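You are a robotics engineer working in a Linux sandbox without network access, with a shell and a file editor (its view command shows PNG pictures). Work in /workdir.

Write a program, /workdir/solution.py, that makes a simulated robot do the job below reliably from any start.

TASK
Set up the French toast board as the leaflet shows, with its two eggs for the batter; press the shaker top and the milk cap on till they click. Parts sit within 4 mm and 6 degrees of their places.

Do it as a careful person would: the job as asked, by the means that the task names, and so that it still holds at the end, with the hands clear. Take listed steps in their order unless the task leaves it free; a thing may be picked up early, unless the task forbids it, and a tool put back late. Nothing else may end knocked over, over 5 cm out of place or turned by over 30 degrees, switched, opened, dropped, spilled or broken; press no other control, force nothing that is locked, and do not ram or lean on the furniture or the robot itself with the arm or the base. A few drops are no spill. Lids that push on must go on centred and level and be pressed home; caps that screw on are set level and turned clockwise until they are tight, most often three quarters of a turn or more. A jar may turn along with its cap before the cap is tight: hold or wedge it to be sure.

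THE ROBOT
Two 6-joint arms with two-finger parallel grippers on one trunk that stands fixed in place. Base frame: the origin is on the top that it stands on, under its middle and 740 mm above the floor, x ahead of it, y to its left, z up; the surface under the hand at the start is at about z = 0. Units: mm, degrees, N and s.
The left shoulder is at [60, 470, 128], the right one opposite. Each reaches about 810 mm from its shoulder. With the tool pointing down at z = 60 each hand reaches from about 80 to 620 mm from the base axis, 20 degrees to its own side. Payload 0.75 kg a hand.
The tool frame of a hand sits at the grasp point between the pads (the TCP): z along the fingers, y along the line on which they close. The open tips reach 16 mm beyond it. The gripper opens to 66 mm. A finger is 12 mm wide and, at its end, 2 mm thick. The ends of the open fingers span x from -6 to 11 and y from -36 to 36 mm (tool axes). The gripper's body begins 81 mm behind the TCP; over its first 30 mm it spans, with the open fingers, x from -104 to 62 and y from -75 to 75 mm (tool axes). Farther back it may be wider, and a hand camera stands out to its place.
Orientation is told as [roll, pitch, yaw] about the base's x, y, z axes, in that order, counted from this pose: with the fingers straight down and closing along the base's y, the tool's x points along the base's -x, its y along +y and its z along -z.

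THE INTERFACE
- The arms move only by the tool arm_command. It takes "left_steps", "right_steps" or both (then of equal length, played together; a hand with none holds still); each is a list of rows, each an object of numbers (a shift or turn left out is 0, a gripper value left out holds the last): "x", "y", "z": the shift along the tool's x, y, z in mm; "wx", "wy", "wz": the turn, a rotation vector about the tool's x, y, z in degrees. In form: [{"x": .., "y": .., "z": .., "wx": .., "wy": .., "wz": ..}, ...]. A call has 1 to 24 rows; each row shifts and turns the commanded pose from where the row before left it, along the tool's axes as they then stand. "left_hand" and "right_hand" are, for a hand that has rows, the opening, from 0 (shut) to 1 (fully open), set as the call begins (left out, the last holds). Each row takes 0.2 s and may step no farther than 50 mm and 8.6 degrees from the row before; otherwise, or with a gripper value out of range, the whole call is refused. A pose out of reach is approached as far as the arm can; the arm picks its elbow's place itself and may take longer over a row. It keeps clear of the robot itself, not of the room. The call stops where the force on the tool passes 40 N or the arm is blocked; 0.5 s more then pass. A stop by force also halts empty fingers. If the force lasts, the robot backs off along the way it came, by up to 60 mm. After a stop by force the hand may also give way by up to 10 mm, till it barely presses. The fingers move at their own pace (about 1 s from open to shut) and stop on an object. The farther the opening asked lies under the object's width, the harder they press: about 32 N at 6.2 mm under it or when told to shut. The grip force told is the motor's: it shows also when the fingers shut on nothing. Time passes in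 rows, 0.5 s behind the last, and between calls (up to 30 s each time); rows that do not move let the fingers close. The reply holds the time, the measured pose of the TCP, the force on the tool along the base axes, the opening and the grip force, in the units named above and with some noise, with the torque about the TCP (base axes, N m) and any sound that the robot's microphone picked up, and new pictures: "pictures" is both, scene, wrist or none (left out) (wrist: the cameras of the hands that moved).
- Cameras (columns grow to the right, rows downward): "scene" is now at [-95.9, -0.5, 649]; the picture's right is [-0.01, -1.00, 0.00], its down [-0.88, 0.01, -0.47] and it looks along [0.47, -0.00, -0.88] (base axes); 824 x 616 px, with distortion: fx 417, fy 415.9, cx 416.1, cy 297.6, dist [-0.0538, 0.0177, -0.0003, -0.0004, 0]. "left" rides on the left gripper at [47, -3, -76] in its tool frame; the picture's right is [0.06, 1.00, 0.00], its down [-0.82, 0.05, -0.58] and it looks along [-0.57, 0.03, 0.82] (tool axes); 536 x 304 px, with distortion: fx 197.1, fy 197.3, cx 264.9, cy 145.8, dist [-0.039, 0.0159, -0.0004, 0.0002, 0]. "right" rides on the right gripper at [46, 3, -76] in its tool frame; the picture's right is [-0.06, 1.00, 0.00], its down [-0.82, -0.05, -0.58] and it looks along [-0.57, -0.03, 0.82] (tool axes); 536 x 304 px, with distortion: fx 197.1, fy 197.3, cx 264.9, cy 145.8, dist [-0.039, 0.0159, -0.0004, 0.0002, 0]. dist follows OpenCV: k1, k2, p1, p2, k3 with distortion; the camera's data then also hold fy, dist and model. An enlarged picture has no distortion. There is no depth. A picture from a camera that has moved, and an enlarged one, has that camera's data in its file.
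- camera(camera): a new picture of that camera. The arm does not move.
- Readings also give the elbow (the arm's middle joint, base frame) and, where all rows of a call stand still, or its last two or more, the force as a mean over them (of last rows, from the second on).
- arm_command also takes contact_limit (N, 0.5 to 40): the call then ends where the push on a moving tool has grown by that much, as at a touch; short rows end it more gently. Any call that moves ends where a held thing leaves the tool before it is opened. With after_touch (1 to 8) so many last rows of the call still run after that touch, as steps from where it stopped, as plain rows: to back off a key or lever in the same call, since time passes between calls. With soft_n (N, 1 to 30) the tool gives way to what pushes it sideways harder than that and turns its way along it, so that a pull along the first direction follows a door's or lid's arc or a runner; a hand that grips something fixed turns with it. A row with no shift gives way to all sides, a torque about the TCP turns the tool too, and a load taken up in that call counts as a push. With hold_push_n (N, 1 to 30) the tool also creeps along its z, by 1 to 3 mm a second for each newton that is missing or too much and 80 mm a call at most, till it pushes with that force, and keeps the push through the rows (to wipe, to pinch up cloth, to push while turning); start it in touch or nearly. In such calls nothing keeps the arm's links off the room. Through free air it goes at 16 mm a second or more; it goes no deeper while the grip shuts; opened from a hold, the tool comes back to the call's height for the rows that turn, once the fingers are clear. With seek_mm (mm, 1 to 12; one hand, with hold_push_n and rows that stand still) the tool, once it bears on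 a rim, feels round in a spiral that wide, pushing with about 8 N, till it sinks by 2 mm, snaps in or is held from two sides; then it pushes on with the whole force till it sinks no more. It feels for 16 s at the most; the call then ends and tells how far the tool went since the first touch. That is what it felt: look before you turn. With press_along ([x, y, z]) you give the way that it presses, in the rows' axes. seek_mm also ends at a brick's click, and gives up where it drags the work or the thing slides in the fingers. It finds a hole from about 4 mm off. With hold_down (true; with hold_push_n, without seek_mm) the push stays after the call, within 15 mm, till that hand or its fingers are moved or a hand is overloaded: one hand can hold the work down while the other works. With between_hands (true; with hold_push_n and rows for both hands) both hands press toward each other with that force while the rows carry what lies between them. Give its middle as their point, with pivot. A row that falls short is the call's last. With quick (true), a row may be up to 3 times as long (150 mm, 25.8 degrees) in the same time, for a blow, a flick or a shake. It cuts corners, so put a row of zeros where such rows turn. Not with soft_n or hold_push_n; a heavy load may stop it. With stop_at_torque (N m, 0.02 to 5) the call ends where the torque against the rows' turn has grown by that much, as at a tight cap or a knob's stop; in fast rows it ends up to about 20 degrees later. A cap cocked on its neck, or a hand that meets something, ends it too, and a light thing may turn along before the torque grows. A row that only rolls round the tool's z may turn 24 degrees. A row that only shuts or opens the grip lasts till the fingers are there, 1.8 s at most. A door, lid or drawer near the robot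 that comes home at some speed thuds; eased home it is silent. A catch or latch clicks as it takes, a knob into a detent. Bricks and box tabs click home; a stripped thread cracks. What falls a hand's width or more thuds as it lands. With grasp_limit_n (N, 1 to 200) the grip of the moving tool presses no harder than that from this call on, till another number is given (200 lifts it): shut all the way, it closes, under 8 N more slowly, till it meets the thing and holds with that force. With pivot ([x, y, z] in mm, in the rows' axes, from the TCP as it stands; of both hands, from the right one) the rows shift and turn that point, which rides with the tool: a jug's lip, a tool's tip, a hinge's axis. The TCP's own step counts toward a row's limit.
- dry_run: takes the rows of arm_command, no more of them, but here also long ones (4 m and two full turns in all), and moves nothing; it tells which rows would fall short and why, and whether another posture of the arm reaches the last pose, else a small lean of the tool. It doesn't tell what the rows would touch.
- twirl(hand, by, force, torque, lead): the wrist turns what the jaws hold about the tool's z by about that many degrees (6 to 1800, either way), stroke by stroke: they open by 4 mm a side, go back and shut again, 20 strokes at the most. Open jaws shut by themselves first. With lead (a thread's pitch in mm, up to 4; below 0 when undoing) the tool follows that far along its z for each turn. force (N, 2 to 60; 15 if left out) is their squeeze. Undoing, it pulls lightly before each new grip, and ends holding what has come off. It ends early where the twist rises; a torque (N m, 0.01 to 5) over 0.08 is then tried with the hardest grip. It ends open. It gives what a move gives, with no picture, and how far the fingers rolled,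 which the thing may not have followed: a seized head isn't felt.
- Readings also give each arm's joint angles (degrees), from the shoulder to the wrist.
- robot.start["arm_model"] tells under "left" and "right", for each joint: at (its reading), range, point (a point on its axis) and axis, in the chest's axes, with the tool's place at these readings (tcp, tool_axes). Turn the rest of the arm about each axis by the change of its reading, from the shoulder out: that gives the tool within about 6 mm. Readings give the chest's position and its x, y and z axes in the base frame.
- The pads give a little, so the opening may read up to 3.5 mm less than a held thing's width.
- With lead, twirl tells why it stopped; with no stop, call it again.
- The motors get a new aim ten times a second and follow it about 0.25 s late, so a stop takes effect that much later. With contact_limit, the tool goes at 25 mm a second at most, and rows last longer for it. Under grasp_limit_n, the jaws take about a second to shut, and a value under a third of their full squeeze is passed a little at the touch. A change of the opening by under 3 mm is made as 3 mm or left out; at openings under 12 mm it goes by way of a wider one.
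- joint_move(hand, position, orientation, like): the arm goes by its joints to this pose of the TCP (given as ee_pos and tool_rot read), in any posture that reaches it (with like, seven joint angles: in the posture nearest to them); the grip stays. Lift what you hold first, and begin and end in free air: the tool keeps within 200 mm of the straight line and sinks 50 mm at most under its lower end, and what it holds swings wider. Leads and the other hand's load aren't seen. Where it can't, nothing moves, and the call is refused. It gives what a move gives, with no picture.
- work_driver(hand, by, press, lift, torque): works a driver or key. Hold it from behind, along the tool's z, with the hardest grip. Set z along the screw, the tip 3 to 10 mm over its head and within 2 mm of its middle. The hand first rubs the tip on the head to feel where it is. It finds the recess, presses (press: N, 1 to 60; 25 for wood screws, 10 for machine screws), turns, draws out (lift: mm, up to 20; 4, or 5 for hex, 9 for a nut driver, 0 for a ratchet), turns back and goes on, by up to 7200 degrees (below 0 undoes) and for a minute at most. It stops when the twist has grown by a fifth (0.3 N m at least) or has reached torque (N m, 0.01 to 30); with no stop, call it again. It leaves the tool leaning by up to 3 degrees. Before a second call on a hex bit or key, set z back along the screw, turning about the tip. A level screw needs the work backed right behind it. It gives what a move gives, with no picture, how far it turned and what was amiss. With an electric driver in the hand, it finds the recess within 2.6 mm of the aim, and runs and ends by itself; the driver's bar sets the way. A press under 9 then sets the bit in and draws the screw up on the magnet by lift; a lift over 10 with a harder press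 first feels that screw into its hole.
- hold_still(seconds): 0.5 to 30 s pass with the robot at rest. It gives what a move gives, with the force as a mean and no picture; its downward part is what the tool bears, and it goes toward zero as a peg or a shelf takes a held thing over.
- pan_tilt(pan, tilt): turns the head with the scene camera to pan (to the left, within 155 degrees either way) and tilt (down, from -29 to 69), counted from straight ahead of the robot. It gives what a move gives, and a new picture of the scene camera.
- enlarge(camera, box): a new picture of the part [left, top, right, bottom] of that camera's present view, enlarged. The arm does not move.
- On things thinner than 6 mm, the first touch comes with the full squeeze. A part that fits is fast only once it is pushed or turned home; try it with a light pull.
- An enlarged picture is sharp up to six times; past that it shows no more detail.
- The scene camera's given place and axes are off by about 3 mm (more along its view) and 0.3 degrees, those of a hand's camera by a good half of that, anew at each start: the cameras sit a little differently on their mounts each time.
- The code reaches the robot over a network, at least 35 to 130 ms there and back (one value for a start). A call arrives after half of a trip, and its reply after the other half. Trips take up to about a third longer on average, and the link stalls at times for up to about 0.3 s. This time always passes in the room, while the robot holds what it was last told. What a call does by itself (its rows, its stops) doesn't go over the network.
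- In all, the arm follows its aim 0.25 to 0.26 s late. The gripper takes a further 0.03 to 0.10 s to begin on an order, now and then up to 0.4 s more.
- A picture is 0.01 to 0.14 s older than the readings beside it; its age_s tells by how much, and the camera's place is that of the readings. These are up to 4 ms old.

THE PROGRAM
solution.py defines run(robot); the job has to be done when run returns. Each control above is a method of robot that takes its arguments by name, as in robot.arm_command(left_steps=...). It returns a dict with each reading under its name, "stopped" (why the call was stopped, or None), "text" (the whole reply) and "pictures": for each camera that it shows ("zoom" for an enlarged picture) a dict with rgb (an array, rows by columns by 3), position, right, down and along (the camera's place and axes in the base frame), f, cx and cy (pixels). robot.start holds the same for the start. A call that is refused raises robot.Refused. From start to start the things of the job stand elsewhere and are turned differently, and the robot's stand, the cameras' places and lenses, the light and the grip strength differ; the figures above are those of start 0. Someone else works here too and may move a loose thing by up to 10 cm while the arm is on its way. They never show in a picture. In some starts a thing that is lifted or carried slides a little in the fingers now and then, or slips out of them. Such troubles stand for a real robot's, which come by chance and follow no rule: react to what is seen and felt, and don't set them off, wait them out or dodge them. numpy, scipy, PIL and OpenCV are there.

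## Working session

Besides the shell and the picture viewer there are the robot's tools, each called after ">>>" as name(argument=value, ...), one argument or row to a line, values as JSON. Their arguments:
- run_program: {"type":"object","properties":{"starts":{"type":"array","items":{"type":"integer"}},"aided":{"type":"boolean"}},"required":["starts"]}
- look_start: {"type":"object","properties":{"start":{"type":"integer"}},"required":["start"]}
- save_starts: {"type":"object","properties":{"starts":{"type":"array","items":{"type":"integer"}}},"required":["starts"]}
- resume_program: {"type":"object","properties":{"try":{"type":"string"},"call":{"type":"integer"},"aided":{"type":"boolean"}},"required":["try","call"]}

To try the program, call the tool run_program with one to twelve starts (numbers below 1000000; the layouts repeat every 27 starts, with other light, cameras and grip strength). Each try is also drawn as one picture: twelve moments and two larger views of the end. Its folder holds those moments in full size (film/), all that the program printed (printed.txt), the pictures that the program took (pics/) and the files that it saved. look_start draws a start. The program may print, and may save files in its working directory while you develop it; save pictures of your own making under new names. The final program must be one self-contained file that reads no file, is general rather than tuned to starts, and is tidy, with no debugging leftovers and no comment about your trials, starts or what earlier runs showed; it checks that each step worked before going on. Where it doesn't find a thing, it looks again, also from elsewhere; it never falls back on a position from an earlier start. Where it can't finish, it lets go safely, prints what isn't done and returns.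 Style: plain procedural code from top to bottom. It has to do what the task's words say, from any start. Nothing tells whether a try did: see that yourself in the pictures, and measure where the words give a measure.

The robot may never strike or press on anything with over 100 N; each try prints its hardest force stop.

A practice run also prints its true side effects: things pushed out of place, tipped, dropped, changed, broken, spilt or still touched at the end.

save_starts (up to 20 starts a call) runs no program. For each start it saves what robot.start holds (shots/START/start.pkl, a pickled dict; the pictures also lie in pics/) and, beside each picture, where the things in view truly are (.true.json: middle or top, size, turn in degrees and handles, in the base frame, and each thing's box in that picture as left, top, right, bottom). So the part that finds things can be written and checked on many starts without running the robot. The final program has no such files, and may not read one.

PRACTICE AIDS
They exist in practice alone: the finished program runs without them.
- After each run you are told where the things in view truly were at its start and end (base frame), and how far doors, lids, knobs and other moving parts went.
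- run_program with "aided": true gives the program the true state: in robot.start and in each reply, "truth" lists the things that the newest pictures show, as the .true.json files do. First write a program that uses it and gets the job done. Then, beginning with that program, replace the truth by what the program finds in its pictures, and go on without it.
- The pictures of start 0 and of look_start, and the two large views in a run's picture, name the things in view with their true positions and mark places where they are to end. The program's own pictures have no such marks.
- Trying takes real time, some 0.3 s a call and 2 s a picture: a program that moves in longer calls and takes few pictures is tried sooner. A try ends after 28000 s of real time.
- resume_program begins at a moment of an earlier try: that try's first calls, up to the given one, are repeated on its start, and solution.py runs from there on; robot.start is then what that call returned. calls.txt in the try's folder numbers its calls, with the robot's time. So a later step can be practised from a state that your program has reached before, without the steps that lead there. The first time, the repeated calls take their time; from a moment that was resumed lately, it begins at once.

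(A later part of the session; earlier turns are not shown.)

```bash
cd /workdir; cat dev/src/3_*.py dev/src/4_*.py
```

```text
# Matching shapes to pictures. A body is a pair of a shape and its pose.

def make_view(picture, correction):
    axes = np.column_stack([picture[key] for key in ("right", "down", "along")])
    frame = correction @ pose(picture["position"], Rotation.from_matrix(axes).as_matrix())
    image = cv2.GaussianBlur(picture["rgb"].astype(np.float32) + 25, (0, 0), 0.8)
    slope = (cv2.Sobel(image, -1, 1, 0) + 1j * cv2.Sobel(image, -1, 0, 1)) / (8 * image)
    grain = (slope ** 2).sum(2) / ((np.abs(slope) ** 2).sum(2) + 0.04 ** 2)
    return Record(frame=frame, image=image, size=np.array(image.shape[1::-1]), f=picture["f"],
                  centre=np.array([picture["cx"], picture["cy"]]),
                  grain=np.dstack([grain.real, grain.imag]).astype(np.float32))


def project(view, points):
    local = (points - view.frame[:3, 3]) @ view.frame[:3, :3]
    return view.centre + view.f * local[..., :2] / np.maximum(local[..., 2:], 1)


def in_picture(view, pixels, margin=3):
    return ((pixels > margin) & (pixels < view.size - 1 - margin)).all(-1)


def sample(image, pixels):
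    spots = pixels.reshape(-1, *pixels.shape[-2:]).astype(np.float32)
    values = cv2.remap(image, spots, None, cv2.INTER_LINEAR, borderMode=cv2.BORDER_REPLICATE)
    return values.reshape(pixels.shape[:-1] + image.shape[2:])


def hidden(points, eye, bodies):
    covered = np.zeros(len(points), bool)
    for form, frame in bodies:
        local, origin = apply(inverse(frame), points), apply(inverse(frame), eye)
        rays = unit(local - origin)
        for solid in form.solids:
            miss = np.linalg.norm(np.cross(solid.middle - origin, rays), axis=1)
            near = np.flatnonzero((miss < solid.radius) & ~covered)
            normals, offsets = solid.planes[:, :3], solid.planes[:, 3] + 0.5
            at_point, at_eye = local[near] @ normals.T + offsets, normals @ origin + offsets
            cut = at_point / (at_point - at_eye + 1e-9)
            enters = np.where(at_point > at_eye, cut, 0).max(1, initial=0)
            covered[near] = enters < np.where(at_point > at_eye, 1, cut).min(1, initial=1)
    return covered


def edge_points(view, bodies, others=(), spacing=5):
    """Points on the edges of the bodies that the view shows, and the edges' normals in it."""
    eye, loops = view.frame[:3, 3], []
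    for form, frame in bodies:
        loops += [apply(frame, line) for line in form.lines]
        for hull in form.hulls:
            points = apply(frame, hull)
            ahead = unit(points.mean(0) - eye)
            side = unit(np.cross(ahead, [0.3, 0.5, 0.8]))
            flat = (points - eye) @ np.column_stack([side, np.cross(ahead, side)])
            flat *= 1000 / np.maximum((points - eye) @ ahead, 1)[:, None]
            loops.append(points[cv2.convexHull(flat.astype(np.float32), returnPoints=False)[:, 0]])
    starts = np.vstack(loops)
    spans = np.vstack([np.roll(loop, -1, 0) for loop in loops]) - starts
    counts = (np.linalg.norm(spans, axis=1) / 3).astype(int) + 1
    steps = np.repeat(spans / counts[:, None], counts, 0)
    starts = np.repeat(starts, counts, 0) + steps * np.concatenate([*map(np.arange, counts)])[:, None]
    begin, end = project(view, starts), project(view, starts + steps)
    lengths = np.linalg.norm(end - begin, axis=1) * in_picture(view, begin)
    lengths *= (starts - eye) @ view.frame[:3, 2] > 20
    run = np.cumsum(lengths)
    marks = np.arange(spacing / 2, run[-1], spacing)
    k = np.searchsorted(run, marks)
    points = starts[k] + steps[k] * (1 - (run[k] - marks) / lengths[k])[:, None]
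    shown = in_picture(view, project(view, points)) & ~hidden(points, eye, [*bodies, *others])
    return points[shown], unit(end - begin)[k][shown, ::-1] * [1, -1]


def edge_offsets(view, pixels, normals, reach):
    """How far along each normal the likeliest edge of the picture lies, and its contrast."""
    offsets = np.arange(-reach - 1.5, reach + 1.6, 0.5)
    along = np.arange(-2, 3)[:, None, None] * (normals[:, ::-1] * [1, -1])[:, None, None]
    grid = pixels[:, None, None] + along + offsets[:, None] * normals[:, None, None]
    profile = sample(view.image, grid).mean(1)
    profile /= profile.mean(1, keepdims=True)
    slope, offsets = np.linalg.norm(profile[:, 2:] - profile[:, :-2], axis=2), offsets[2:-2]
    before, peak, after = slope[:, :-2], slope[:, 1:-1], slope[:, 2:]
    worth = (peak >= before) * (peak > after) * np.sqrt(peak) * np.exp(-(offsets / reach) ** 2)
    best = np.arange(len(pixels)), worth.argmax(1)
    before, peak, after = before[best], peak[best], after[best]
    fine = 0.25 * (before - after) / np.minimum(before - 2 * peak + after, -1e-9)
    return offsets[best[1]] + fine * (worth[best] > 0), peak * (worth[best] > 0)


def alignment(grain, pixels, normals):
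    """How well the picture's edges at these pixels run across these normals, from -1 to 1."""
    doubled = np.column_stack([normals[:, 0] ** 2 - normals[:, 1] ** 2, 2 * normals.prod(1)])
    return (sample(grain, pixels) * doubled).sum(-1)


def agreement(views, bodies, others):
    """The alignment at each point of the bodies' edges in the views."""
    scores = [np.zeros(0)]
    for view in views:
        points, normals = edge_points(view, bodies, others, 3)
        if len(points):
            scores.append(alignment(view.grain, project(view, points), normals))
    return np.concatenate(scores)


def pixel_rates(view, points, pivot):
    pixels = project(view, points)
    rates = [project(view, apply(motion(twist, pivot), points)) - pixels for twist in np.eye(6) / 100]
    return pixels, 100 * np.stack(rates, -1)


def rough_match(views, bodies, others, pivot, spread):
    """Tries random motions, ever finer, and gives the one that lays most edges onto edges."""
    sights = []
    for view in views:
        points, normals = edge_points(view, bodies, others)
        if len(points) >= 10:
            few = slice(None, None, len(points) // 150 + 1)
            pixels, rates = pixel_rates(view, points[few], pivot)
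            sights.append((view, pixels, normals[few], rates @ spread))
    size = spread.shape[1]
    if not sights:
        return np.zeros(size)
    rates = np.concatenate([sight[3] for sight in sights])
    gains, modes = np.linalg.eigh(np.einsum("nai,naj->ij", rates, rates) / len(rates))
    random = np.random.default_rng(0)
    trials = 1.3 * random.normal(size=(5000, size)) * np.linspace(0, 1, 5000)[:, None] ** 0.2
    for blur in np.geomspace(max(np.sqrt(gains.sum()) / 5, 1.2), 1.2, 4):
        grains = [cv2.GaussianBlur(sight[0].grain, (0, 0), blur) for sight in sights]
        for _ in range(3):
            score = sum(alignment(grain, pixels + np.einsum("nai,mi->mna", rates, trials), normals).sum(1)
                        for grain, (_, pixels, normals, rates) in zip(grains, sights))
            best = trials[np.argsort(-score * np.exp(-0.01 * (trials ** 2).sum(1)))[:50]]
            strides = np.minimum(0.5 * blur / np.sqrt(np.abs(gains) + 1e-9), 0.4)
            trials = np.vstack([best, np.repeat(best, 16, 0) + random.normal(size=(800, size)) * strides @ modes.T])
    return best[0]


def match(views, bodies, others, pivot, spread):
    """Moves the bodies together till their edges fit the views.

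    The motion is the twist spread @ amounts about the pivot, with amounts about 1 in size. Gives
    that motion, the amounts, their covariance, and the share of the edge points that were found,
    in which all directions of edges count alike.
    """
    amounts = rough_match(views, bodies, others, pivot, spread)
    for reach in (5, 3, 2, 2):
        change = motion(spread @ amounts, pivot)
        parts = []
        for view in views:
            points, normals = edge_points(view, [(form, change @ frame) for form, frame in bodies], others)
            if len(points) >= 10:
                pixels, rates = pixel_rates(view, points, apply(change, pivot))
                parts.append((np.einsum("na,nai->ni", normals, rates) @ spread,
                              *edge_offsets(view, pixels, normals, reach), alignment(view.grain, pixels, normals),
                              1 / (15 + (np.abs(normals @ normals.T) > 0.95).sum(1))))
        if not parts:
            return Record(change=np.eye(4), share=0, count=0)
        rates, offsets, contrast, aligned, rarity = map(np.concatenate, zip(*parts))
        step = np.zeros(len(amounts))
        for _ in range(4):
            misfit = (offsets - rates @ step) / (reach / 3.5)
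            weights = 0.25 * contrast ** 2 / (contrast ** 2 + 0.04 ** 2) / (1 + misfit ** 2) ** 2
            information = rates.T @ (rates * weights[:, None]) + np.eye(len(amounts))
            step = np.linalg.solve(information, rates.T @ (weights * offsets) - amounts)
        amounts = amounts + step
    found = (np.abs(offsets - rates @ step) < 1.2) & (aligned > 0.1)
    return Record(change=motion(spread @ amounts, pivot), amounts=amounts,
                  covariance=np.linalg.inv(information), share=np.average(found, weights=rarity), count=len(found))


# The kinds of things, and the ways a hand can hold them

DOWN = np.diag([-1.0, 1.0, -1.0])
UPRIGHT, LYING = np.eye(3), turn([0, 90, 0])

# Bounds on log(red / green), log(blue / green) and log(green), less those of the table
WOOD = [(-0.1, 0.3), (-0.55, 0.15), (-0.6, 0.4)]
SLATE = [(-0.48, -0.13), (0.12, 0.5), (-1.1, -0.05)]
GREEN = [(-9, -0.5), (-9, -0.1), (-9, 9)]
RED = [(0.6, 9), (-9, 9), (-9, 9)]
BLUE = [(-9, -0.55), (0.55, 9), (-9, 9)]
BROWN = [(0.2, 0.7), (-0.8, 0), (-1.6, -0.2)]
WHITE = [(-0.28, 0.02), (0.03, 0.36), (-0.45, 9)]
BLACK = [(-0.4, 0.2), (-0.1, 0.5), (-9, -0.6)]
STEEL = [(-0.3, 0.03), (0.04, 0.38), (-1.1, 0.9)]


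def grips_at(site, slants, below):
    """Tool poses that close along the site's y, with the fingertips this far along its z."""
    grips = []
    for slant, roll in product(slants, (0, 180)):
        angle = np.radians(abs(slant))
        pad = [2, 0, 16.5 - (below - 7 * np.sin(angle)) / np.cos(angle)]
        grips.append(site @ pose(rotation=turn([0, slant, 0]) @ turn([0, 0, roll])) @ inverse(pose(pad)))
    return grips


def round_grips(height, below, slants=(0, 12, 22, 32, 42, 54)):
    return [grip for angle in range(0, 360, 15)
            for grip in grips_at(pose([0, 0, height], turn([0, 0, angle]) @ DOWN), slants, below)]


def side_grips(height, below, slants, step=15):
    """Grips from the side of an upright thing, leaning toward its head."""
    return [grip for angle in range(0, 360, step)
            for grip in grips_at(pose([0, 0, height], turn([0, 0, angle]) @ LYING), slants, below)]


def rim_grips():
    grips = []
    for k in (*range(7, 24, 2), *range(37, 54, 2)):
        across = unit(np.cross(TUB_RIM[k + 1] - TUB_RIM[k - 1], TUB_RIM[k] - TUB_FOOT[k]))
        down = unit(across * across[2] - [0, 0, 1])
        site = pose(TUB_RIM[k] + 12 * down, np.column_stack([np.cross(across, down), across, down]))
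        grips += grips_at(site, (-45, -30, -15, 0, 15, 30, 45), 11)
    return grips


def axis(*heights):
    return box((-2, 2), (-2, 2), heights)


def kind(form, colours, period, holds=(), squeeze=200, spins=True, rests=((UPRIGHT, 0),)):
    """Colours are pairs of a colour and points that show it; the middle of the first is the mark.
    The thing looks the same after a turn by its period (0: any turn), and spins if it fits its place
    at any turn. Holds are pairs of a width and grips, the best first. Rests are the attitudes that
    it can be found in, each with the height of its foot."""
    return Record(form=form, colours=colours, mark=colours[0][1].mean(0), period=period, holds=holds,
                  squeeze=squeeze, spins=spins, rests=rests)


AROUND_TRAY = np.vstack([box((-116, 116), (-120, 0, 120), (0,)), box((-70, 0, 70), (-166, 166), (0,))])
KINDS = {
    "board": kind(BOARD, [(WOOD, axis(30))], 360),
    "tray": kind(TRAY, [(SLATE, box((-85, 0, 85), range(-135, 136, 54), (4,))), (WOOD, AROUND_TRAY)], 180),
    "tub": kind(TUB, [(GREEN, ring(50, 35, across=32)[::5])], 180, [(2, rim_grips())], spins=False),
    "vanilla": kind(VANILLA, [(RED, axis(80, 86))], 180, [(22, round_grips(82, 10))]),
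    "cap": kind(CAP, [(BLUE, ring(12, 8)[::10])], 0, [(41, round_grips(10, 8)), (41, round_grips(10, 3))]),
    "shaker": kind(SHAKER, [(BROWN, axis(62, 72, 78))], 90, [(34, round_grips(76, 6.5))], spins=False),
    "milk": kind(MILK, [(WHITE, axis(75, 90, 105))], 180, [(35, round_grips(106, 12))]),
    "egg": kind(EGG, [(WHITE, ring(8, 32)[::10])], 0, [(44, round_grips(26, 8.5))], squeeze=9),
    "fork": kind(FORK, [(BLACK, axis(9, 27, 45, 63, 81)), (WHITE, box((0,), (-1, 1), (105, 120, 128, 135)))], 180,
                 [(14, side_grips(66, below, (52, 45, 38, 28, 15))) for below in (10, 5.8)],
                 rests=((LYING, 14), (LYING, 7.3))),
    "top": kind(TOP, [(STEEL, ring(12, 14)[::10])], 0, [(40, round_grips(12, 8.5)), (40, round_grips(14, 4.5))]),
}
```

```bash
cd /workdir; cat dev/src/5_*.py dev/src/6_*.py
```

```text
# The arms. Joints are waist, shoulder, elbow, forearm roll, wrist pitch and wrist roll.

LIMITS = np.array([[-170, 170], [-95, 66], [14, 165], [-165, 165], [12, 120], [-168, 168]])
DEAD_BAND = np.array([0.19, 0.36, 0.28, 0.08, 0.08, 0.24])
STIFFNESS = np.array([43, 265, 227, 10, 37, 10]) * 1000.0  # N mm per radian
# Spread of the joints' offsets, the arm's stand and the camera's mount, and its growth per look
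ERROR_SPREAD = np.array([1.5, 0.8, 0.8, 3, 2, 2, 4, 4, 1, 0.1, 0.1, 0.4, 1.2, 1.2, 1.2, 0.2, 0.2, 0.2])
ERROR_DRIFT = np.array([0.05, 0.08, 0.08, 0.1, 0.1, 0.1, 0.4, 0.4, 0.4, *[0] * 9])
STAND = shape(blocks=[lathe((112, 0), (112, 24)), lathe((68, 0), (68, 165))])
UPPER_ARM = shape(blocks=[box((-22, 22), (-30, 30), (120, 320)), box((-22, 85), (-35, 35), (275, 325))])
FOREARM = shape(blocks=[box((-25, 25), (-30, 30), (0, 320))])


def make_arm(name, side, park):
    return Record(name=name, side=side, shoulder=np.array([60, 470 * side, 128]), park=pose(park, DOWN),
                  errors=np.zeros(18), covariance=np.diag(ERROR_SPREAD ** 2), way=np.zeros(6),
                  sag=np.array([0, -0.7, -0.6, 0, 0, 0]), held=None)


def links(arm, joints):
    """The frames of upper arm, forearm and tool at these joint readings."""
    upper = pose(arm.shoulder, turn([0, 0, -arm.side * joints[0]]) @ turn([0, joints[1], 0]))
    fore = upper @ pose([59.55, 0, 300], turn([0, joints[2], 0]))
    wrist = turn([0, 0, -arm.side * joints[3]]) @ turn([0, joints[4], 0]) @ turn([0, 0, -arm.side * joints[5]])
    return upper, fore, fore @ pose([0, 0, 300], wrist) @ pose([0, 0, 199.7])


def solve(arm, tool):
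    """The joint readings at which the tool reads as this pose, or the nearest to it."""
    x, y, z = tool[:3, 3] - 199.7 * tool[:3, 2] - arm.shoulder
    bend = np.arccos(np.clip((x * x + y * y + z * z - 305.85 ** 2 - 300 ** 2) / (600 * 305.85), -1, 1))
    lean = np.arctan2(np.hypot(x, y), z) - np.arctan2(300 * np.sin(bend), 305.85 + 300 * np.cos(bend))
    waist, lean, bend = np.degrees([np.arctan2(y, x), lean, bend])
    wrist = (turn([0, 0, waist]) @ turn([0, lean + bend, 0])).T @ tool[:3, :3]
    forearm, roll = np.degrees(np.arctan2([wrist[1, 2], wrist[2, 1]], [wrist[0, 2], -wrist[2, 0]]))
    return np.array([-arm.side * waist, lean - 11.23, bend + 11.23,
                     -arm.side * forearm, tilt(wrist[:, 2]), -arm.side * roll])


def true_tool(arm, joints, errors):
    return motion(errors[6:12], arm.shoulder) @ links(arm, joints + errors[:6])[2]


def tool_pose(arm):
    return true_tool(arm, arm.joints, arm.errors)


def joints_for(arm, tool):
    """The joint readings at which the tool truly has this pose."""
    return solve(arm, inverse(motion(arm.errors[6:12], arm.shoulder)) @ tool) - arm.errors[:6]


def camera_correction(arm, errors):
    mount = motion(errors[12:], np.array([47, 0, -76]))
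    return true_tool(arm, arm.joints, errors) @ mount @ inverse(links(arm, arm.joints)[2])


def arm_bodies(arm):
    upper, fore, _ = links(arm, arm.joints + arm.errors[:6])
    return [(STAND, pose(arm.shoulder * [1, 1, 0])), (UPPER_ARM, upper), (FOREARM, fore),
            (shape(blocks=fingers(arm.gap) + GRIPPER_BODY), tool_pose(arm))]


def read(job, reply):
    for arm in job.arms:
        rotation = Rotation.from_euler("xyz", reply[f"{arm.name}_tool_rot"], degrees=True).as_matrix()
        arm.joints = solve(arm, pose(reply[f"{arm.name}_ee_pos"], rotation @ DOWN))
        arm.gap = reply[f"{arm.name}_finger_gap"]
    job.clicks += any(sound in str(reply.get("heard")) for sound in ("click", "snap"))
    return reply


def aim_for(arm, joints, before):
    """The command that brings the joints here, allowing for their sag and friction."""
    arm.way = np.where(np.abs(joints - before) > 0.02, np.sign(joints - before), arm.way)
    return joints + arm.sag + DEAD_BAND * arm.way


def arrive(job, arm, aim, reply, gain=1):
    """Takes in the reply to a move, and this share of the miss as sag."""
    read(job, reply)
    if reply["stopped"]:
        arm.aim = arm.joints + arm.sag
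        raise Setback(f"the {arm.name} arm was stopped: {reply['stopped']}")
    arm.aim = aim
    arm.sag = arm.sag + gain * (aim - arm.joints - DEAD_BAND * arm.way - arm.sag)
    return reply


def swing(job, arm, joints):
    """Goes by the joints."""
    aim = aim_for(arm, joints, arm.joints)
    tool = links(arm, aim)[2]
    angles = Rotation.from_matrix(tool[:3, :3] @ DOWN).as_euler("xyz", degrees=True)
    arrive(job, arm, aim, job.robot.joint_move(hand=arm.name, position=tool[:3, 3].tolist(),
                                               orientation=angles.tolist(), like=np.insert(aim, 2, 0).tolist()))


def follow(job, arm, path, gain=1, **options):
    """Leads the tool through these true poses."""
    for first in range(0, len(path), 20):
        rows, before, command = [], arm.joints, links(arm, arm.aim)[2]
        for tool in path[first:first + 20]:
            joints = joints_for(arm, tool)
            aim = aim_for(arm, joints, before)
            step = twist_of(inverse(command) @ links(arm, aim)[2], np.zeros(3))
            rows.append(dict(zip(("x", "y", "z", "wx", "wy", "wz"), step.tolist())))
            before, command = joints, links(arm, aim)[2]
        reply = arrive(job, arm, aim, job.robot.arm_command(**{f"{arm.name}_steps": rows}, **options), gain)
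    return reply


def eased(steps):
    return (1 - np.cos(np.linspace(0, np.pi, int(steps) + 3)[1:])) / 2


def straight(start, end, stride=18):
    twist = twist_of(end @ inverse(start), start[:3, 3])
    return between(start, end, eased(max(np.linalg.norm(twist[:3]) / stride, np.linalg.norm(twist[3:]) / 3.5)))


def glide(job, arm, tool, stride=18, **options):
    return follow(job, arm, straight(tool_pose(arm), tool, stride), **options)


def settle(job, arm, tool, tolerance):
    for _ in range(6):
        miss = twist_of(tool @ inverse(tool_pose(arm)), tool[:3, 3])
        if np.linalg.norm(miss[:3]) < tolerance and np.linalg.norm(miss[3:]) < 1:
            return
        follow(job, arm, between(tool_pose(arm), tool, (0.5, 1)), 0.6)


def park(job, arm):
    swing(job, arm, joints_for(arm, arm.park))


def set_fingers(job, arm, gap, squeeze=200):
    return read(job, job.robot.arm_command(**{f"{arm.name}_steps": [{}] * 7, f"{arm.name}_hand": gap / 66},
                                           grasp_limit_n=squeeze))


# Finding things. A thing whose place isn't known has the pose None.

REGIONS = [box((40, 600), ys, (0, 60)) for ys in ((100, 620), (-320, 320), (-620, -100))]


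def body(thing):
    return thing.kind.form, thing.pose


def known_bodies(job, but=None):
    return [body(thing) for thing in job.things if thing.pose is not None and thing is not but]


def robot_bodies(job):
    return [part for arm in job.arms for part in arm_bodies(arm)]


def scene_view(job, points):
    """An enlarged view of the scene camera that takes in these points."""
    whole = job.whole
    local = (points - whole["position"]) @ np.column_stack([whole["right"], whole["down"], whole["along"]])
    flat = local[:, :2] / local[:, 2:]
    flat *= 1 + whole["dist"][0] * (flat ** 2).sum(1, keepdims=True)
    pixels, size = flat * whole["f"] + [whole["cx"], whole["cy"]], np.array(whole["rgb"].shape[1::-1])
    half = size * np.clip(((np.ptp(pixels, axis=0) + 24) / size).max(), 1 / 6, 1) / 2
    middle = np.clip((pixels.min(0) + pixels.max(0)) / 2, half, size - half)
    reply = job.robot.enlarge(camera="scene", box=[int(x) for x in (*middle - half, *middle + half)])
    return make_view(reply["pictures"]["zoom"], job.level)


def close_view(job, thing, frame):
    return scene_view(job, apply(frame, thing.kind.form.points))


def hand_view(job, arm, but=None):
    """The view of the hand's camera. Where it sees the known things corrects the arm's errors."""
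    read(job, job.robot.hold_still(seconds=0.5))
    picture = job.robot.enlarge(camera=arm.name, box=[48, 0, 488, 250])["pictures"]["zoom"]
    correction, pivot = camera_correction(arm, arm.errors), tool_pose(arm)[:3, 3]
    view = make_view(picture, correction)
    rates = np.column_stack([twist_of(correction @ inverse(camera_correction(arm, arm.errors + nudge)), pivot)
                             for nudge in np.eye(18) / 100]) * 100
    root = np.linalg.cholesky(arm.covariance + np.diag(ERROR_DRIFT ** 2))
    others = arm_bodies(arm)[3:]
    if but is not None:
        others.append((but.kind.form, but.pose if arm.held is None else tool_pose(arm) @ arm.held))
    fit = match([view], known_bodies(job, but), others, pivot, rates @ root)
    if fit.share > 0.5 and fit.count > 40:
        arm.errors = arm.errors + root @ fit.amounts
        arm.covariance = root @ fit.covariance @ root.T
        view.frame = camera_correction(arm, arm.errors) @ inverse(correction) @ view.frame
    return view


def fit_thing(job, thing, guess, views, shift, lift, lean, spin):
    """The pose that fits the views, within about these mm and degrees of the guess, and how well."""
    fit = match(views, [(thing.kind.form, guess)], known_bodies(job, thing) + robot_bodies(job),
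                apply(guess, thing.kind.mark), np.diag([shift, shift, lift, lean, lean, spin]))
    return Record(pose=fit.change @ guess, share=fit.share * (fit.count >= 20))


def best_turned(job, thing, frame, views):
    others = known_bodies(job, thing) + robot_bodies(job)
    return max((frame @ yawed(angle) for angle in range(0, thing.kind.period or 1, 3)),
               key=lambda turned: agreement(views, [(thing.kind.form, turned)], others).sum())


def table_tone(views):
    grid = box(range(80, 520, 10), range(-560, 560, 10), (0,))
    colours = np.vstack([sample(view.image, project(view, grid))[in_picture(view, project(view, grid))]
                         for view in views])
    reddest = colours[:, 0] > np.percentile(colours[:, 0], 60)
    return np.log(np.median(colours[reddest], axis=0) - 10)


def has_colour(values, table, colour):
    tone = (np.log(values - 10) - table) @ np.array([[1, 0, 0], [-1, -1, 1], [0, 1, 0]])
    low, high = np.transpose(colour)
    return ((tone > low) & (tone < high)).all(-1)


def colour_shares(view, table, sort, frame, shifts):
    """For each shift of a thing from this pose, the share of its colours that the view shows."""
    return np.mean([has_colour(sample(view.image, project(view, apply(frame, points) + shifts[:, None])),
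                               table, colour).mean(1) for colour, points in sort.colours], axis=0)


def free_spots(job, sort, step):
    """Points of a grid on the table, the trays and the board, where a thing of this kind may be."""
    grid = box(np.arange(-20, 640, step), np.arange(-640, 640, step), (0,))
    ground = relief([body(thing) for thing in job.things if thing.pose is not None and not thing.kind.holds])
    if not sort.holds:
        return grid[height_at(cv2.dilate(ground, np.ones((50, 50))), grid) == 0]
    grid[:, 2] = height_at(ground, grid)
    return grid[height_at(relief(known_bodies(job)), grid) <= grid[:, 2]]


def guesses(job, sort, view, table):
    """Poses at which the view shows the colours and outline of this kind, each with its score."""
    eye, size = view.frame[:3, 3], np.ptp(sort.form.points, axis=0).max()
    step, turn_step = (3, 1000 / size if size > 150 else 15) if sort.holds else (8, 3)
    stride = step * view.f / (1.15 * eye[2])
    coloured = has_colour(view.image, table, sort.colours[0][0]).astype(np.float32)
    coloured = cv2.blur(coloured, (int((4 if sort.holds else 20) * stride) + 1,) * 2)
    grain = cv2.GaussianBlur(view.grain, (0, 0), stride / 2.5)
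    grid, found = free_spots(job, sort, step), []
    for attitude, foot in sort.rests:
        spots = grid + [0, 0, foot + (attitude @ sort.mark)[2]]
        pixels = project(view, spots)
        columns, rows = np.clip(pixels.round().astype(int), 0, view.size - 1).T
        spots = spots[in_picture(view, pixels, 5 * stride) & (coloured[rows, columns] > 0.2)]
        spots = spots[~hidden(spots, eye, known_bodies(job) + robot_bodies(job))]
        patches = spots[:, :2] // (40 * step) @ [1000, 1]
        for patch in np.unique(patches):
            group = spots[patches == patch]
            middle, trials = group.mean(0), []
            for yaw in np.arange(0, (sort.period or 1) if attitude is UPRIGHT else 360, turn_step):
                frame = pose(middle, turn([0, 0, yaw]) @ attitude) @ pose(-sort.mark)
                shares = colour_shares(view, table, sort, frame, group - middle)
                shifts, shares = (group - middle)[shares > 0.4], shares[shares > 0.4]
                points, normals = edge_points(view, [(sort.form, frame)], (), 2 * stride) if len(shifts) else ((), ())
                if len(points) >= 10:
                    scores = alignment(grain, project(view, points + shifts[:, None]), normals).sum(1)
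                    scores = scores / (len(points) + 5) + shares / 2
                    trials.append((scores.max(), pose(shifts[scores.argmax()]) @ frame))
            found += sorted(trials, key=lambda trial: -trial[0])[:1]
    return found


def search(job, thing, views, from_scene):
    """Looks for the thing in the views, and checks the likeliest places more closely."""
    sort, table = thing.kind, table_tone(views)
    found = [guess for view in views for guess in guesses(job, sort, view, table)]
    best, tried = 0.55, []
    for _, guess in sorted(found, key=lambda guess: -guess[0]):
        if best > 0.85 - 0.04 * len(tried) or len(tried) == 7:
            break
        if any((np.abs(guess - other)[:3] < [0.3, 0.3, 0.3, 5]).all() for other in tried):
            continue
        tried.append(guess)
        close = [close_view(job, thing, guess)] if from_scene else views
        lift, spin = (1.5, 6) if sort.holds else (0.3, 1.5)
        fit = fit_thing(job, thing, guess, close, 4, lift, 0.2, spin)
        if sort.holds and sort.period and fit.share > 0.4:
            fit = fit_thing(job, thing, best_turned(job, thing, fit.pose, close), close, 2, lift, 0.2, 3)
        shown, whole = (len(agreement(close, [(sort.form, fit.pose)], others))
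                        for others in (known_bodies(job, thing) + robot_bodies(job), ()))
        worth = fit.share + (colour_shares(close[0], table, sort, fit.pose, np.zeros((1, 3)))[0] - 0.8) / 3
        if shown > 0.4 * whole and worth > best:
            best, thing.pose = worth, fit.pose


def level_by_board(job, views):
    """Corrects the scene camera so that the board lies flat on the table."""
    board = job.board
    seen = fit_thing(job, board, board.pose, [close_view(job, board, board.pose)], 3, 3, 0.4, 1).pose
    board.pose = pose([*seen[:2, 3], 0]) @ yawed(heading(seen))
    job.level = board.pose @ inverse(seen) @ job.level
    for view in views:
        view.frame = board.pose @ inverse(seen) @ view.frame


def has_moved(job, thing, views):
    scores = agreement(views, [body(thing)], known_bodies(job, thing) + robot_bodies(job))
    return len(scores) > 20 and scores.mean() < 0.15


def survey(job):
    """Checks with the scene camera that all things are where they were, and finds those that aren't."""
    views = [scene_view(job, region) for region in REGIONS]
    doubtful = [(thing, thing.pose) for thing in job.things if thing.pose is None or has_moved(job, thing, views)]
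    for thing, _ in doubtful:
        thing.pose = None
    for thing, before in doubtful:
        for guess in (before, seat_pose(thing) if thing.tried else None):
            if thing.pose is None and guess is not None:
                fit = fit_thing(job, thing, guess, [close_view(job, thing, guess)], 4, 1, 1, 4)
                thing.pose = fit.pose if fit.share > 0.7 else None
        if thing.pose is None:
            search(job, thing, views, True)
        if thing is job.board and thing.pose is not None:
            level_by_board(job, views)


def seat_pose(thing):
    return None if thing.base.pose is None else thing.base.pose @ thing.seat
```

```bash
cd /workdir; cat dev/src/7_*.py dev/src/8_*.py
```

```text
# Keeping clear. The room is a map of heights, and hands come and go from above.

CELL, CORNER, MAP_SIZE = 2.5, np.array([-400, -900]), np.array([520, 720])
MARGINS = (2.5, 7.5, 15)
MAST = shape(blocks=[lathe((48, 0), (48, 45), at=(45, 0)), box((-200, 75), (-32, 32), (0, 900))])
# The arms stay out of the room behind the board, where the leaflet leans, and beside the right arm
BEHIND = shape(blocks=[np.vstack([box((0, 350), (-270, 270), (0,)), box((160, 350), (-270, 270), (280,))])])
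BESIDE = shape(blocks=[box((-390, 880), (-890, -597), (0, 900))])


def cells(points):
    return np.clip(np.round((points[..., :2] - CORNER) / CELL).astype(int), 0, MAP_SIZE - 1)


def height_at(heights, points):
    return heights[tuple(cells(points).T)]


def relief(bodies):
    heights = np.zeros(MAP_SIZE, np.float32)
    for form, frame in bodies:
        for solid in form.solids:
            corners = cells(apply(frame, solid.points))
            window = tuple(slice(low, high + 1) for low, high in zip(corners.min(0), corners.max(0)))
            spots = np.moveaxis(np.mgrid[window], 0, -1) * CELL + CORNER
            planes = solid.planes @ inverse(frame)
            upward = planes[:, 2] > 0
            levels = -(spots @ planes[:, :2].T + planes[:, 3]) / np.where(upward, planes[:, 2] + 1e-6, planes[:, 2] - 1e-6)
            top, bottom = levels[..., upward].min(-1), levels[..., ~upward].max(-1)
            heights[window] = np.maximum(heights[window], np.where(top > bottom, top, 0))
    return heights


def obstacles(job, but=None):
    """Height maps of all but this thing, widened by each of the margins."""
    far_edge = max(apply(job.board.pose, BOARD.points)[:, 0].max() + 20, 490)
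    fixed = [(MAST, np.eye(4)), (BESIDE, np.eye(4)), (BEHIND, pose([far_edge, job.board.pose[1, 3], 0]))]
    heights = relief(known_bodies(job, but) + fixed + [arm_bodies(arm)[0] for arm in job.arms])
    sizes = [2 * round(margin / CELL) + 1 for margin in MARGINS]
    return [cv2.dilate(heights, cv2.getStructuringElement(cv2.MORPH_ELLIPSE, (size, size))) for size in sizes]


def wire(solids, spacing):
    """Points spread over the edges of these convex sets of points."""
    points = []
    for corners in solids:
        for a, b, _ in corners[ConvexHull(corners).simplices][:, [[0, 1, 2], [1, 2, 0], [2, 0, 1]]].reshape(-1, 3, 3):
            points.append(np.linspace(a, b, int(np.linalg.norm(b - a) / spacing * 2) + 2))
    points = np.vstack(points)
    return points[np.unique(points // spacing, axis=0, return_index=True)[1]]


BODY_WIRE = wire(GRIPPER_BODY, 10)
LINK_WIRES = [wire([solid.points for solid in link.solids], 25) for link in (UPPER_ARM, FOREARM)]


def hand_wire(gap):
    return np.vstack([*fingers(gap), wire(fingers(gap), 4)])


def within_limits(joints):
    return ((joints > LIMITS[:, 0]) & (joints < LIMITS[:, 1])).all()


def room_at(arm, joints, cloud, maps, above):
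    """By how many of the margins the arm keeps clear, with the cloud this far above things."""
    if not within_limits(joints):
        return 0
    upper, fore, _ = links(arm, joints + arm.errors[:6])
    tool = true_tool(arm, joints, arm.errors)
    points = np.vstack([apply(tool, cloud) - [0, 0, above], apply(tool, BODY_WIRE) - [0, 0, above + 5],
                        apply(upper, LINK_WIRES[0]), apply(fore, LINK_WIRES[1])])
    at = tuple(cells(points).T)
    return sum((heights[at] < points[:, 2]).all() for heights in maps)


def strain(arm, tool, cloud, maps):
    """How awkward it is to come straight down to this tool pose; infinite if it can't be done."""
    joints = joints_for(arm, tool)
    room = room_at(arm, joints, cloud, maps, 0.5)
    if not room or not room_at(arm, joints_for(arm, raised(tool, 60)), cloud, maps, 0.5):
        return np.inf
    spare = np.minimum(joints - LIMITS[:, 0], LIMITS[:, 1] - joints)
    return (tilt(-tool[:3, 2]) / 40) ** 2 + (3, 1, 0)[room - 1] + np.exp(-spare / 15).sum() * 2


def way_in(arm, tool, cloud, maps):
    """A pose above this one between which and its park the arm can swing, or None."""
    park = joints_for(arm, arm.park)
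    for height in range(50, 200, 20):
        above = raised(tool, height)
        path = np.linspace(park, joints_for(arm, above), 20)
        if all(room_at(arm, joints, cloud, maps, 25) >= (2 if k > 18 else 1) for k, joints in enumerate(path)):
            return above
    return None


def way_across(arm, start, end, cloud, maps, may_tumble):
    """A clear path for the loaded tool from above the start to above the end, or None."""
    for by_joints in (False, True)[:1 + may_tumble]:
        for lift, drop in sorted(product(range(30, 200, 20), repeat=2), key=sum):
            ends = raised(start, lift), raised(end, drop)
            first, last = (joints_for(arm, tool) for tool in ends)
            path = straight(*ends)
            if by_joints:
                path = [true_tool(arm, first + share * (last - first), arm.errors)
                        for share in eased(np.abs(last - first).max() / 2.5)]
            joints = np.array([first, *(joints_for(arm, tool) for tool in path)])
            if np.abs(np.diff(joints, axis=0)).max() > 15:
                break
            if all(room_at(arm, angles, cloud, maps, 18) >= 2 for angles in joints):
                return [ends[0], *path]
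    return None


def move_options(job, sort, origin, seat, grips, cloud, maps):
    """The arms, grips and turns at the seat that can be had, the easiest and best turned first."""
    options = []
    for arm in job.arms:
        strains = {}
        for grip in grips:
            first = strain(arm, origin @ grip, cloud, maps)
            for yaw in range(0, 360, 15 if sort.spins else sort.period) if first < np.inf else ():
                end = seat @ yawed(yaw) @ grip
                key = (end.round(1) + 0).tobytes()
                if key not in strains:
                    strains[key] = strain(arm, end, cloud, maps)
                wrong = min(yaw % sort.period, -yaw % sort.period) if sort.period else 0
                swept = np.abs(joints_for(arm, end) - joints_for(arm, origin @ grip))[3:].max()
                options.append((first + strains[key] + swept / 100 + 8 * (wrong > 0) + wrong / 5, arm, grip, yaw))
    return [option[1:] for option in sorted(options, key=lambda option: option[0]) if option[0] < np.inf]


def plan_move(job, thing, origin, seat):
    """The arm, grip and ways that bring the thing from this pose to this seat, or None."""
    form = thing.kind.form
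    maps = obstacles(job, thing)
    load = wire([solid.points for solid in form.solids] + [form.points], 8)
    for (width, grips), spare in product(thing.kind.holds, (22, 11)):
        gap = min(max(width, 10) + spare, 66)
        cloud = hand_wire(gap)
        options = move_options(job, thing.kind, origin, seat, grips, cloud, maps)
        for arm, grip, yaw in options[:30] + options[30::len(options) // 60 + 1]:
            start, goal = origin @ grip, seat @ yawed(yaw)
            come = way_in(arm, start, cloud, np.maximum(maps, relief([(form, origin)])))
            leave = way_in(arm, goal @ grip, cloud, np.maximum(maps, relief([(form, goal)])))
            if come is not None and leave is not None:
                across = way_across(arm, start, goal @ grip, np.vstack([cloud, apply(inverse(grip), load)]),
                                    maps, tilt(origin[:3, 2]) > 45)
                if across:
                    return Record(arm=arm, grip=grip, width=width, gap=gap, origin=origin, goal=goal,
                                  come=come, across=across, leave=leave)
    return None


def plan_relay(job, thing, seat):
    """A move to a free spot on the table from where the thing can be brought to this seat, or None."""
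    sort, origin = thing.kind, thing.pose
    attitude, foot = sort.rests[0] if sort.rests[0][0] is UPRIGHT else sort.rests[-1]
    heights = obstacles(job, thing)[-1]
    spots = [pose(spot, turn([0, 0, yaw]) @ attitude) @ pose(-sort.mark)
             for spot in box(range(140, 470, 40), range(-200, 201, 40), (foot + (attitude @ sort.mark)[2],))
             for yaw in (range(0, 360, 45) if attitude is LYING else (heading(seat),))]
    spots = [spot for spot in spots if not height_at(heights, apply(spot, sort.form.points)).any()]
    for spot in sorted(spots, key=lambda spot: np.linalg.norm(apply(spot, sort.mark) - [250, 0, 0]))[:40]:
        onward = plan_move(job, thing, spot, seat)
        plan = onward and plan_move(job, thing, origin, spot)
        if plan:
            return plan
    return None


def plan_press(job, lid):
    """The arm and the pose in the lid's frame at which its shut fingers bear on the lid, or None."""
    maps, cloud = obstacles(job, lid), hand_wire(0)
    options = [(strain(arm, lid.pose @ grip, cloud, maps), arm, grip)
               for arm in job.arms for grip in round_grips(lid.kind.form.points[:, 2].max(), 0)]
    for cost, arm, grip in sorted(options, key=lambda option: option[0]):
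        come = way_in(arm, lid.pose @ grip, cloud, maps) if cost < np.inf else None
        if come is not None:
            return Record(arm=arm, grip=grip, come=come)
    return None


# Looking with the hands

def look_at_board(job, arm):
    """Finds the arm's errors from views of the board in several postures."""
    maps, cloud = obstacles(job), hand_wire(66)
    middle = apply(job.board.pose, [0, 0, BOARD_TOP])
    outward = np.degrees(np.arctan2(*(middle - arm.shoulder)[1::-1]))
    for swivel, slant in ((0, 10), (45, 25), (-45, 25)):
        attitude = turn([0, 0, outward + swivel]) @ turn([0, -slant, 0]) @ DOWN
        for distance in (150, 180, 210):
            tool = pose(middle - distance * attitude @ unit(np.array([-0.3, 0, 1])), attitude)
            above = way_in(arm, tool, cloud, maps)
            if above is not None:
                swing(job, arm, joints_for(arm, above))
                hand_view(job, arm)
                park(job, arm)
                break


def look_from_elsewhere(job):
    """Searches with the hands' cameras for the things that the scene camera doesn't show."""
    for arm in job.arms:
        for angle, reach in ((0, 220), (30, 300), (60, 330), (75, 220)):
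            missing = [thing for thing in job.things if thing.pose is None]
            if missing:
                tool = pose(arm.shoulder) @ yawed(-arm.side * angle) @ pose([reach, 0, 140], DOWN)
                swing(job, arm, joints_for(arm, tool))
                view = hand_view(job, arm)
                for thing in missing:
                    search(job, thing, [view], False)
        park(job, arm)


def spot(job, arm, thing):
    """Makes sure with the hand's camera where the resting thing is."""
    fit = fit_thing(job, thing, thing.pose, [hand_view(job, arm, thing)], 3, 2.5, 0.5, 2)
    if fit.share < 0.6:
        raise Setback(f"the {thing.name} is not where it was")
    thing.pose = fit.pose


def check_hold(job, arm, thing):
    """Measures with both cameras how the thing sits in the fingers."""
    views = [hand_view(job, arm, thing)]
    guess = tool_pose(arm) @ arm.held
    views.append(close_view(job, thing, guess))
    spin = 3 if thing.kind.period else 0.01
    fit = fit_thing(job, thing, guess, views, 2.5, 3, 3, spin)
    if fit.share < 0.75:
        slid = fit_thing(job, thing, guess, views, 6, 9, 10, 3 * spin)
        fit = max(fit, fit_thing(job, thing, slid.pose, views, 2.5, 3, 3, spin), key=lambda fit: fit.share)
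    if fit.share < 0.55:
        raise Setback(f"the {thing.name} is not in the hand as it should be")
    arm.held = inverse(tool_pose(arm)) @ fit.pose


# Moving things

def height_over(arm, tool):
    return (tool_pose(arm) - tool)[2, 3]


def lower(job, arm, tool):
    """Feels the way straight down toward this pose till the hand bears; gives how far above it that is."""
    heights, sags = [height_over(arm, tool)], [arm.sag]
    while heights[-1] > -6:
        patience = 2 if heights[-1] < 2 else 4
        if len(heights) > patience and heights[-1 - patience] - heights[-1] < 0.5 * patience:
            arm.sag = sags[-1 - patience]
            break
        follow(job, arm, [raised(tool, heights[-1] - depth) for depth in (1.5, 3)], 0.5)
        heights.append(height_over(arm, tool))
        sags.append(arm.sag)
    follow(job, arm, [raised(tool, heights[-1])], 0)
    return heights[-1]


def pick(job, thing, plan):
    arm = plan.arm
    set_fingers(job, arm, plan.gap)
    swing(job, arm, joints_for(arm, plan.come))
    spot(job, arm, thing)
    glide(job, arm, raised(thing.pose @ plan.grip, 45))
    settle(job, arm, raised(thing.pose @ plan.grip, 42), 1.5)
    spot(job, arm, thing)
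    glide(job, arm, raised(thing.pose @ plan.grip, 3), 4, contact_limit=14)
    spot(job, arm, thing)
    settle(job, arm, thing.pose @ plan.grip, 1)
    held = inverse(tool_pose(arm)) @ thing.pose
    set_fingers(job, arm, 0, thing.kind.squeeze)
    if not plan.width / 3 < arm.gap < plan.width + 5:
        raise Setback(f"the fingers have missed the {thing.name}")
    arm.held, plan.origin = held, thing.pose


def put(job, thing, plan):
    arm = plan.arm
    glide(job, arm, plan.across[0], 10)
    follow(job, arm, plan.across[1:])
    check_hold(job, arm, thing)
    for _ in range(3):
        glide(job, arm, raised(plan.goal, thing.entry + 13) @ inverse(arm.held), 8)
        settle(job, arm, raised(plan.goal, thing.entry + 11) @ inverse(arm.held), 2)
        check_hold(job, arm, thing)
        if lower(job, arm, plan.goal @ inverse(arm.held)) < thing.entry - 4:
            return
    raise Setback(f"the {thing.name} doesn't go in")


def put_back(job, plan):
    arm = plan.arm
    nearest = min(range(len(plan.across)), key=lambda k: np.abs(plan.across[k] - tool_pose(arm)).max())
    glide(job, arm, plan.across[nearest], 10)
    follow(job, arm, plan.across[nearest::-1])
    glide(job, arm, raised(plan.origin, 20) @ inverse(arm.held), 8)
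    lower(job, arm, plan.origin @ inverse(arm.held))


def let_go(job, thing, plan):
    arm = plan.arm
    thing.pose, arm.held = tool_pose(arm) @ arm.held, None
    set_fingers(job, arm, plan.gap)


def withdraw(job, arm):
    """Lifts the empty hand straight out of the things, and parks it."""
    above = way_in(arm, tool_pose(arm), hand_wire(arm.gap), obstacles(job))
    glide(job, arm, raised(tool_pose(arm), 120) if above is None else above, 10)
    park(job, arm)


def measure(job, thing, hand):
    """Finds where the thing has come to rest, from the scene camera and this view of a hand."""
    fit = fit_thing(job, thing, thing.pose, [hand, close_view(job, thing, thing.pose)], 2.5, 2.5, 2.5, 3)
    thing.pose = fit.pose if fit.share > 0.6 else None


def move(job, thing):
    seat = seat_pose(thing)
    plan = plan_move(job, thing, thing.pose, seat) or plan_relay(job, thing, seat)
    if plan is None:
        raise Setback(f"there is no way to bring the {thing.name} to its place")
    arm, clicks = plan.arm, job.clicks
    try:
        pick(job, thing, plan)
        put(job, thing, plan)
    except (Setback, job.robot.Refused):
        if arm.held is not None and arm.gap > plan.width / 3:
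            put_back(job, plan)
            let_go(job, thing, plan)
        arm.held = None
        set_fingers(job, arm, plan.gap)
        withdraw(job, arm)
        raise
    thing.tried, thing.clicked = True, job.clicks > clicks
    let_go(job, thing, plan)
    glide(job, arm, plan.leave, 10)
    hand = hand_view(job, arm, thing)
    park(job, arm)
    measure(job, thing, hand)


def press(job, lid):
    """Pushes with shut fingers straight down on the lid, ever harder, till it clicks."""
    plan = plan_press(job, lid)
    if plan is None:
        raise Setback(f"there is no way to press the {lid.name}")
    arm, clicks = plan.arm, job.clicks
    set_fingers(job, arm, 0, 20)
    try:
        swing(job, arm, joints_for(arm, plan.come))
        glide(job, arm, raised(lid.pose @ plan.grip, 40))
        spot(job, arm, lid)
        tool = lid.pose @ plan.grip
        glide(job, arm, raised(tool, 12), 8)
        settle(job, arm, raised(tool, 10), 1.5)
        if lower(job, arm, tool) < -4:
            raise Setback(f"the fingers have missed the {lid.name}")
        rest = arm.sag
        rates = [true_tool(arm, arm.joints + nudge, arm.errors) - tool_pose(arm) for nudge in np.eye(6) / 100]
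        give = -np.degrees(np.degrees(100 * np.array(rates)[:, 2, 3]) / STIFFNESS)
        for _ in range(24):
            arm.sag = arm.sag + 2.5 * give
            reply = follow(job, arm, [raised(tool, height_over(arm, tool))], 0.5)
            if job.clicks > clicks or reply[f"{arm.name}_wrist_force"][2] > 37 or height_over(arm, tool) < -12:
                break
        arm.sag = rest
        follow(job, arm, [raised(tool, height_over(arm, tool) + 2)], 0)
    finally:
        lid.clicked = job.clicks > clicks
        withdraw(job, arm)


# The job

# The leaflet's steps: the part, what it sits on, its place there, and how deep it goes in
LEAFLET = [
    *(("tub", "board", (*at, HOLE_FLOOR), 14) for at in OVALS),
    *(("egg", "board", (*at, HOLE_FLOOR), 14) for at in EGG_HOLES),
    ("milk", "board", (*MILK_HOLE, HOLE_FLOOR), 14),
    ("cap", "milk", (0, 0, 101.5), 9),
    ("shaker", "board", (*SQUARE_HOLE, HOLE_FLOOR), 14),
    ("top", "shaker", (0, 0, 68.5), 11),
    ("vanilla", "board", (*VANILLA_HOLE, HOLE_FLOOR), 14),
    ("fork", "board", (*TUBE, 20), 52),
]


def make_job(robot):
    job = Record(robot=robot, level=np.eye(4), clicks=0, parts=[],
                 arms=[make_arm("left", 1, [200, 560, 260]), make_arm("right", -1, [250, -480, 300])])
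    job.things = [Record(name=name, kind=KINDS[name], pose=None, tried=False) for name in ("board", "tray", "tray")]
    job.board = job.things[0]
    for name, on, place, entry in LEAFLET:
        base = next(thing for thing in job.things + job.parts if thing.name == on)
        job.parts.append(Record(name=name, kind=KINDS[name], pose=None, base=base, seat=pose(place), entry=entry,
                                tried=False, clicked=False, attempts=0))
    job.things += sorted(job.parts, key=lambda part: list(KINDS).index(part.name))
    return job


def share_out(job):
    """Gives each of two like parts the nearer of their places."""
    for one, other in zip(job.parts, job.parts[1:]):
        if one.name == other.name and one.pose is not None and other.pose is not None:
            if (one.pose - other.pose)[:2, 3] @ (seat_pose(one) - seat_pose(other))[:2, 3] < 0:
                one.pose, other.pose = other.pose, one.pose


def is_seated(part):
    if part.pose is None or seat_pose(part) is None:
        return False
    offset = inverse(seat_pose(part)) @ part.pose
    period = part.kind.period
    wrong = abs((heading(offset) + period / 2) % period - period / 2) if period else 0
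    return (np.linalg.norm(offset[:2, 3]) < 3.7 and abs(offset[2, 3]) < 4 and tilt(offset[:3, 2]) < 6
            and (wrong < 5 or part.kind.spins and part.attempts > 3))


def is_done(job, part):
    return is_seated(part) and (part.clicked or part.base is job.board)


def run(robot):
    job = make_job(robot)
    read(job, robot.start)
    for arm in job.arms:
        park(job, arm)
    job.whole = robot.pan_tilt(pan=0, tilt=54)["pictures"]["scene"]
    survey(job)
    if job.board.pose is None:
        look_from_elsewhere(job)
    if job.board.pose is None:
        print("Nothing is done: the board was not found.")
        return
    for arm in job.arms:
        look_at_board(job, arm)
    look_from_elsewhere(job)
    share_out(job)
    while (todo := [part for part in job.parts if not is_done(job, part)]) and todo[0].attempts < 6:
        part = todo[0]
        part.attempts += 1
        try:
            if part.pose is None or job.board.pose is None:
                look_from_elsewhere(job)
                continue
            (press if is_seated(part) else move)(job, part)
        except (Setback, robot.Refused) as trouble:
            print(f"Setback: {trouble}")
        survey(job)
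    print("Not done: " + ", ".join(part.name for part in todo) if todo else "The board is set up.")
```

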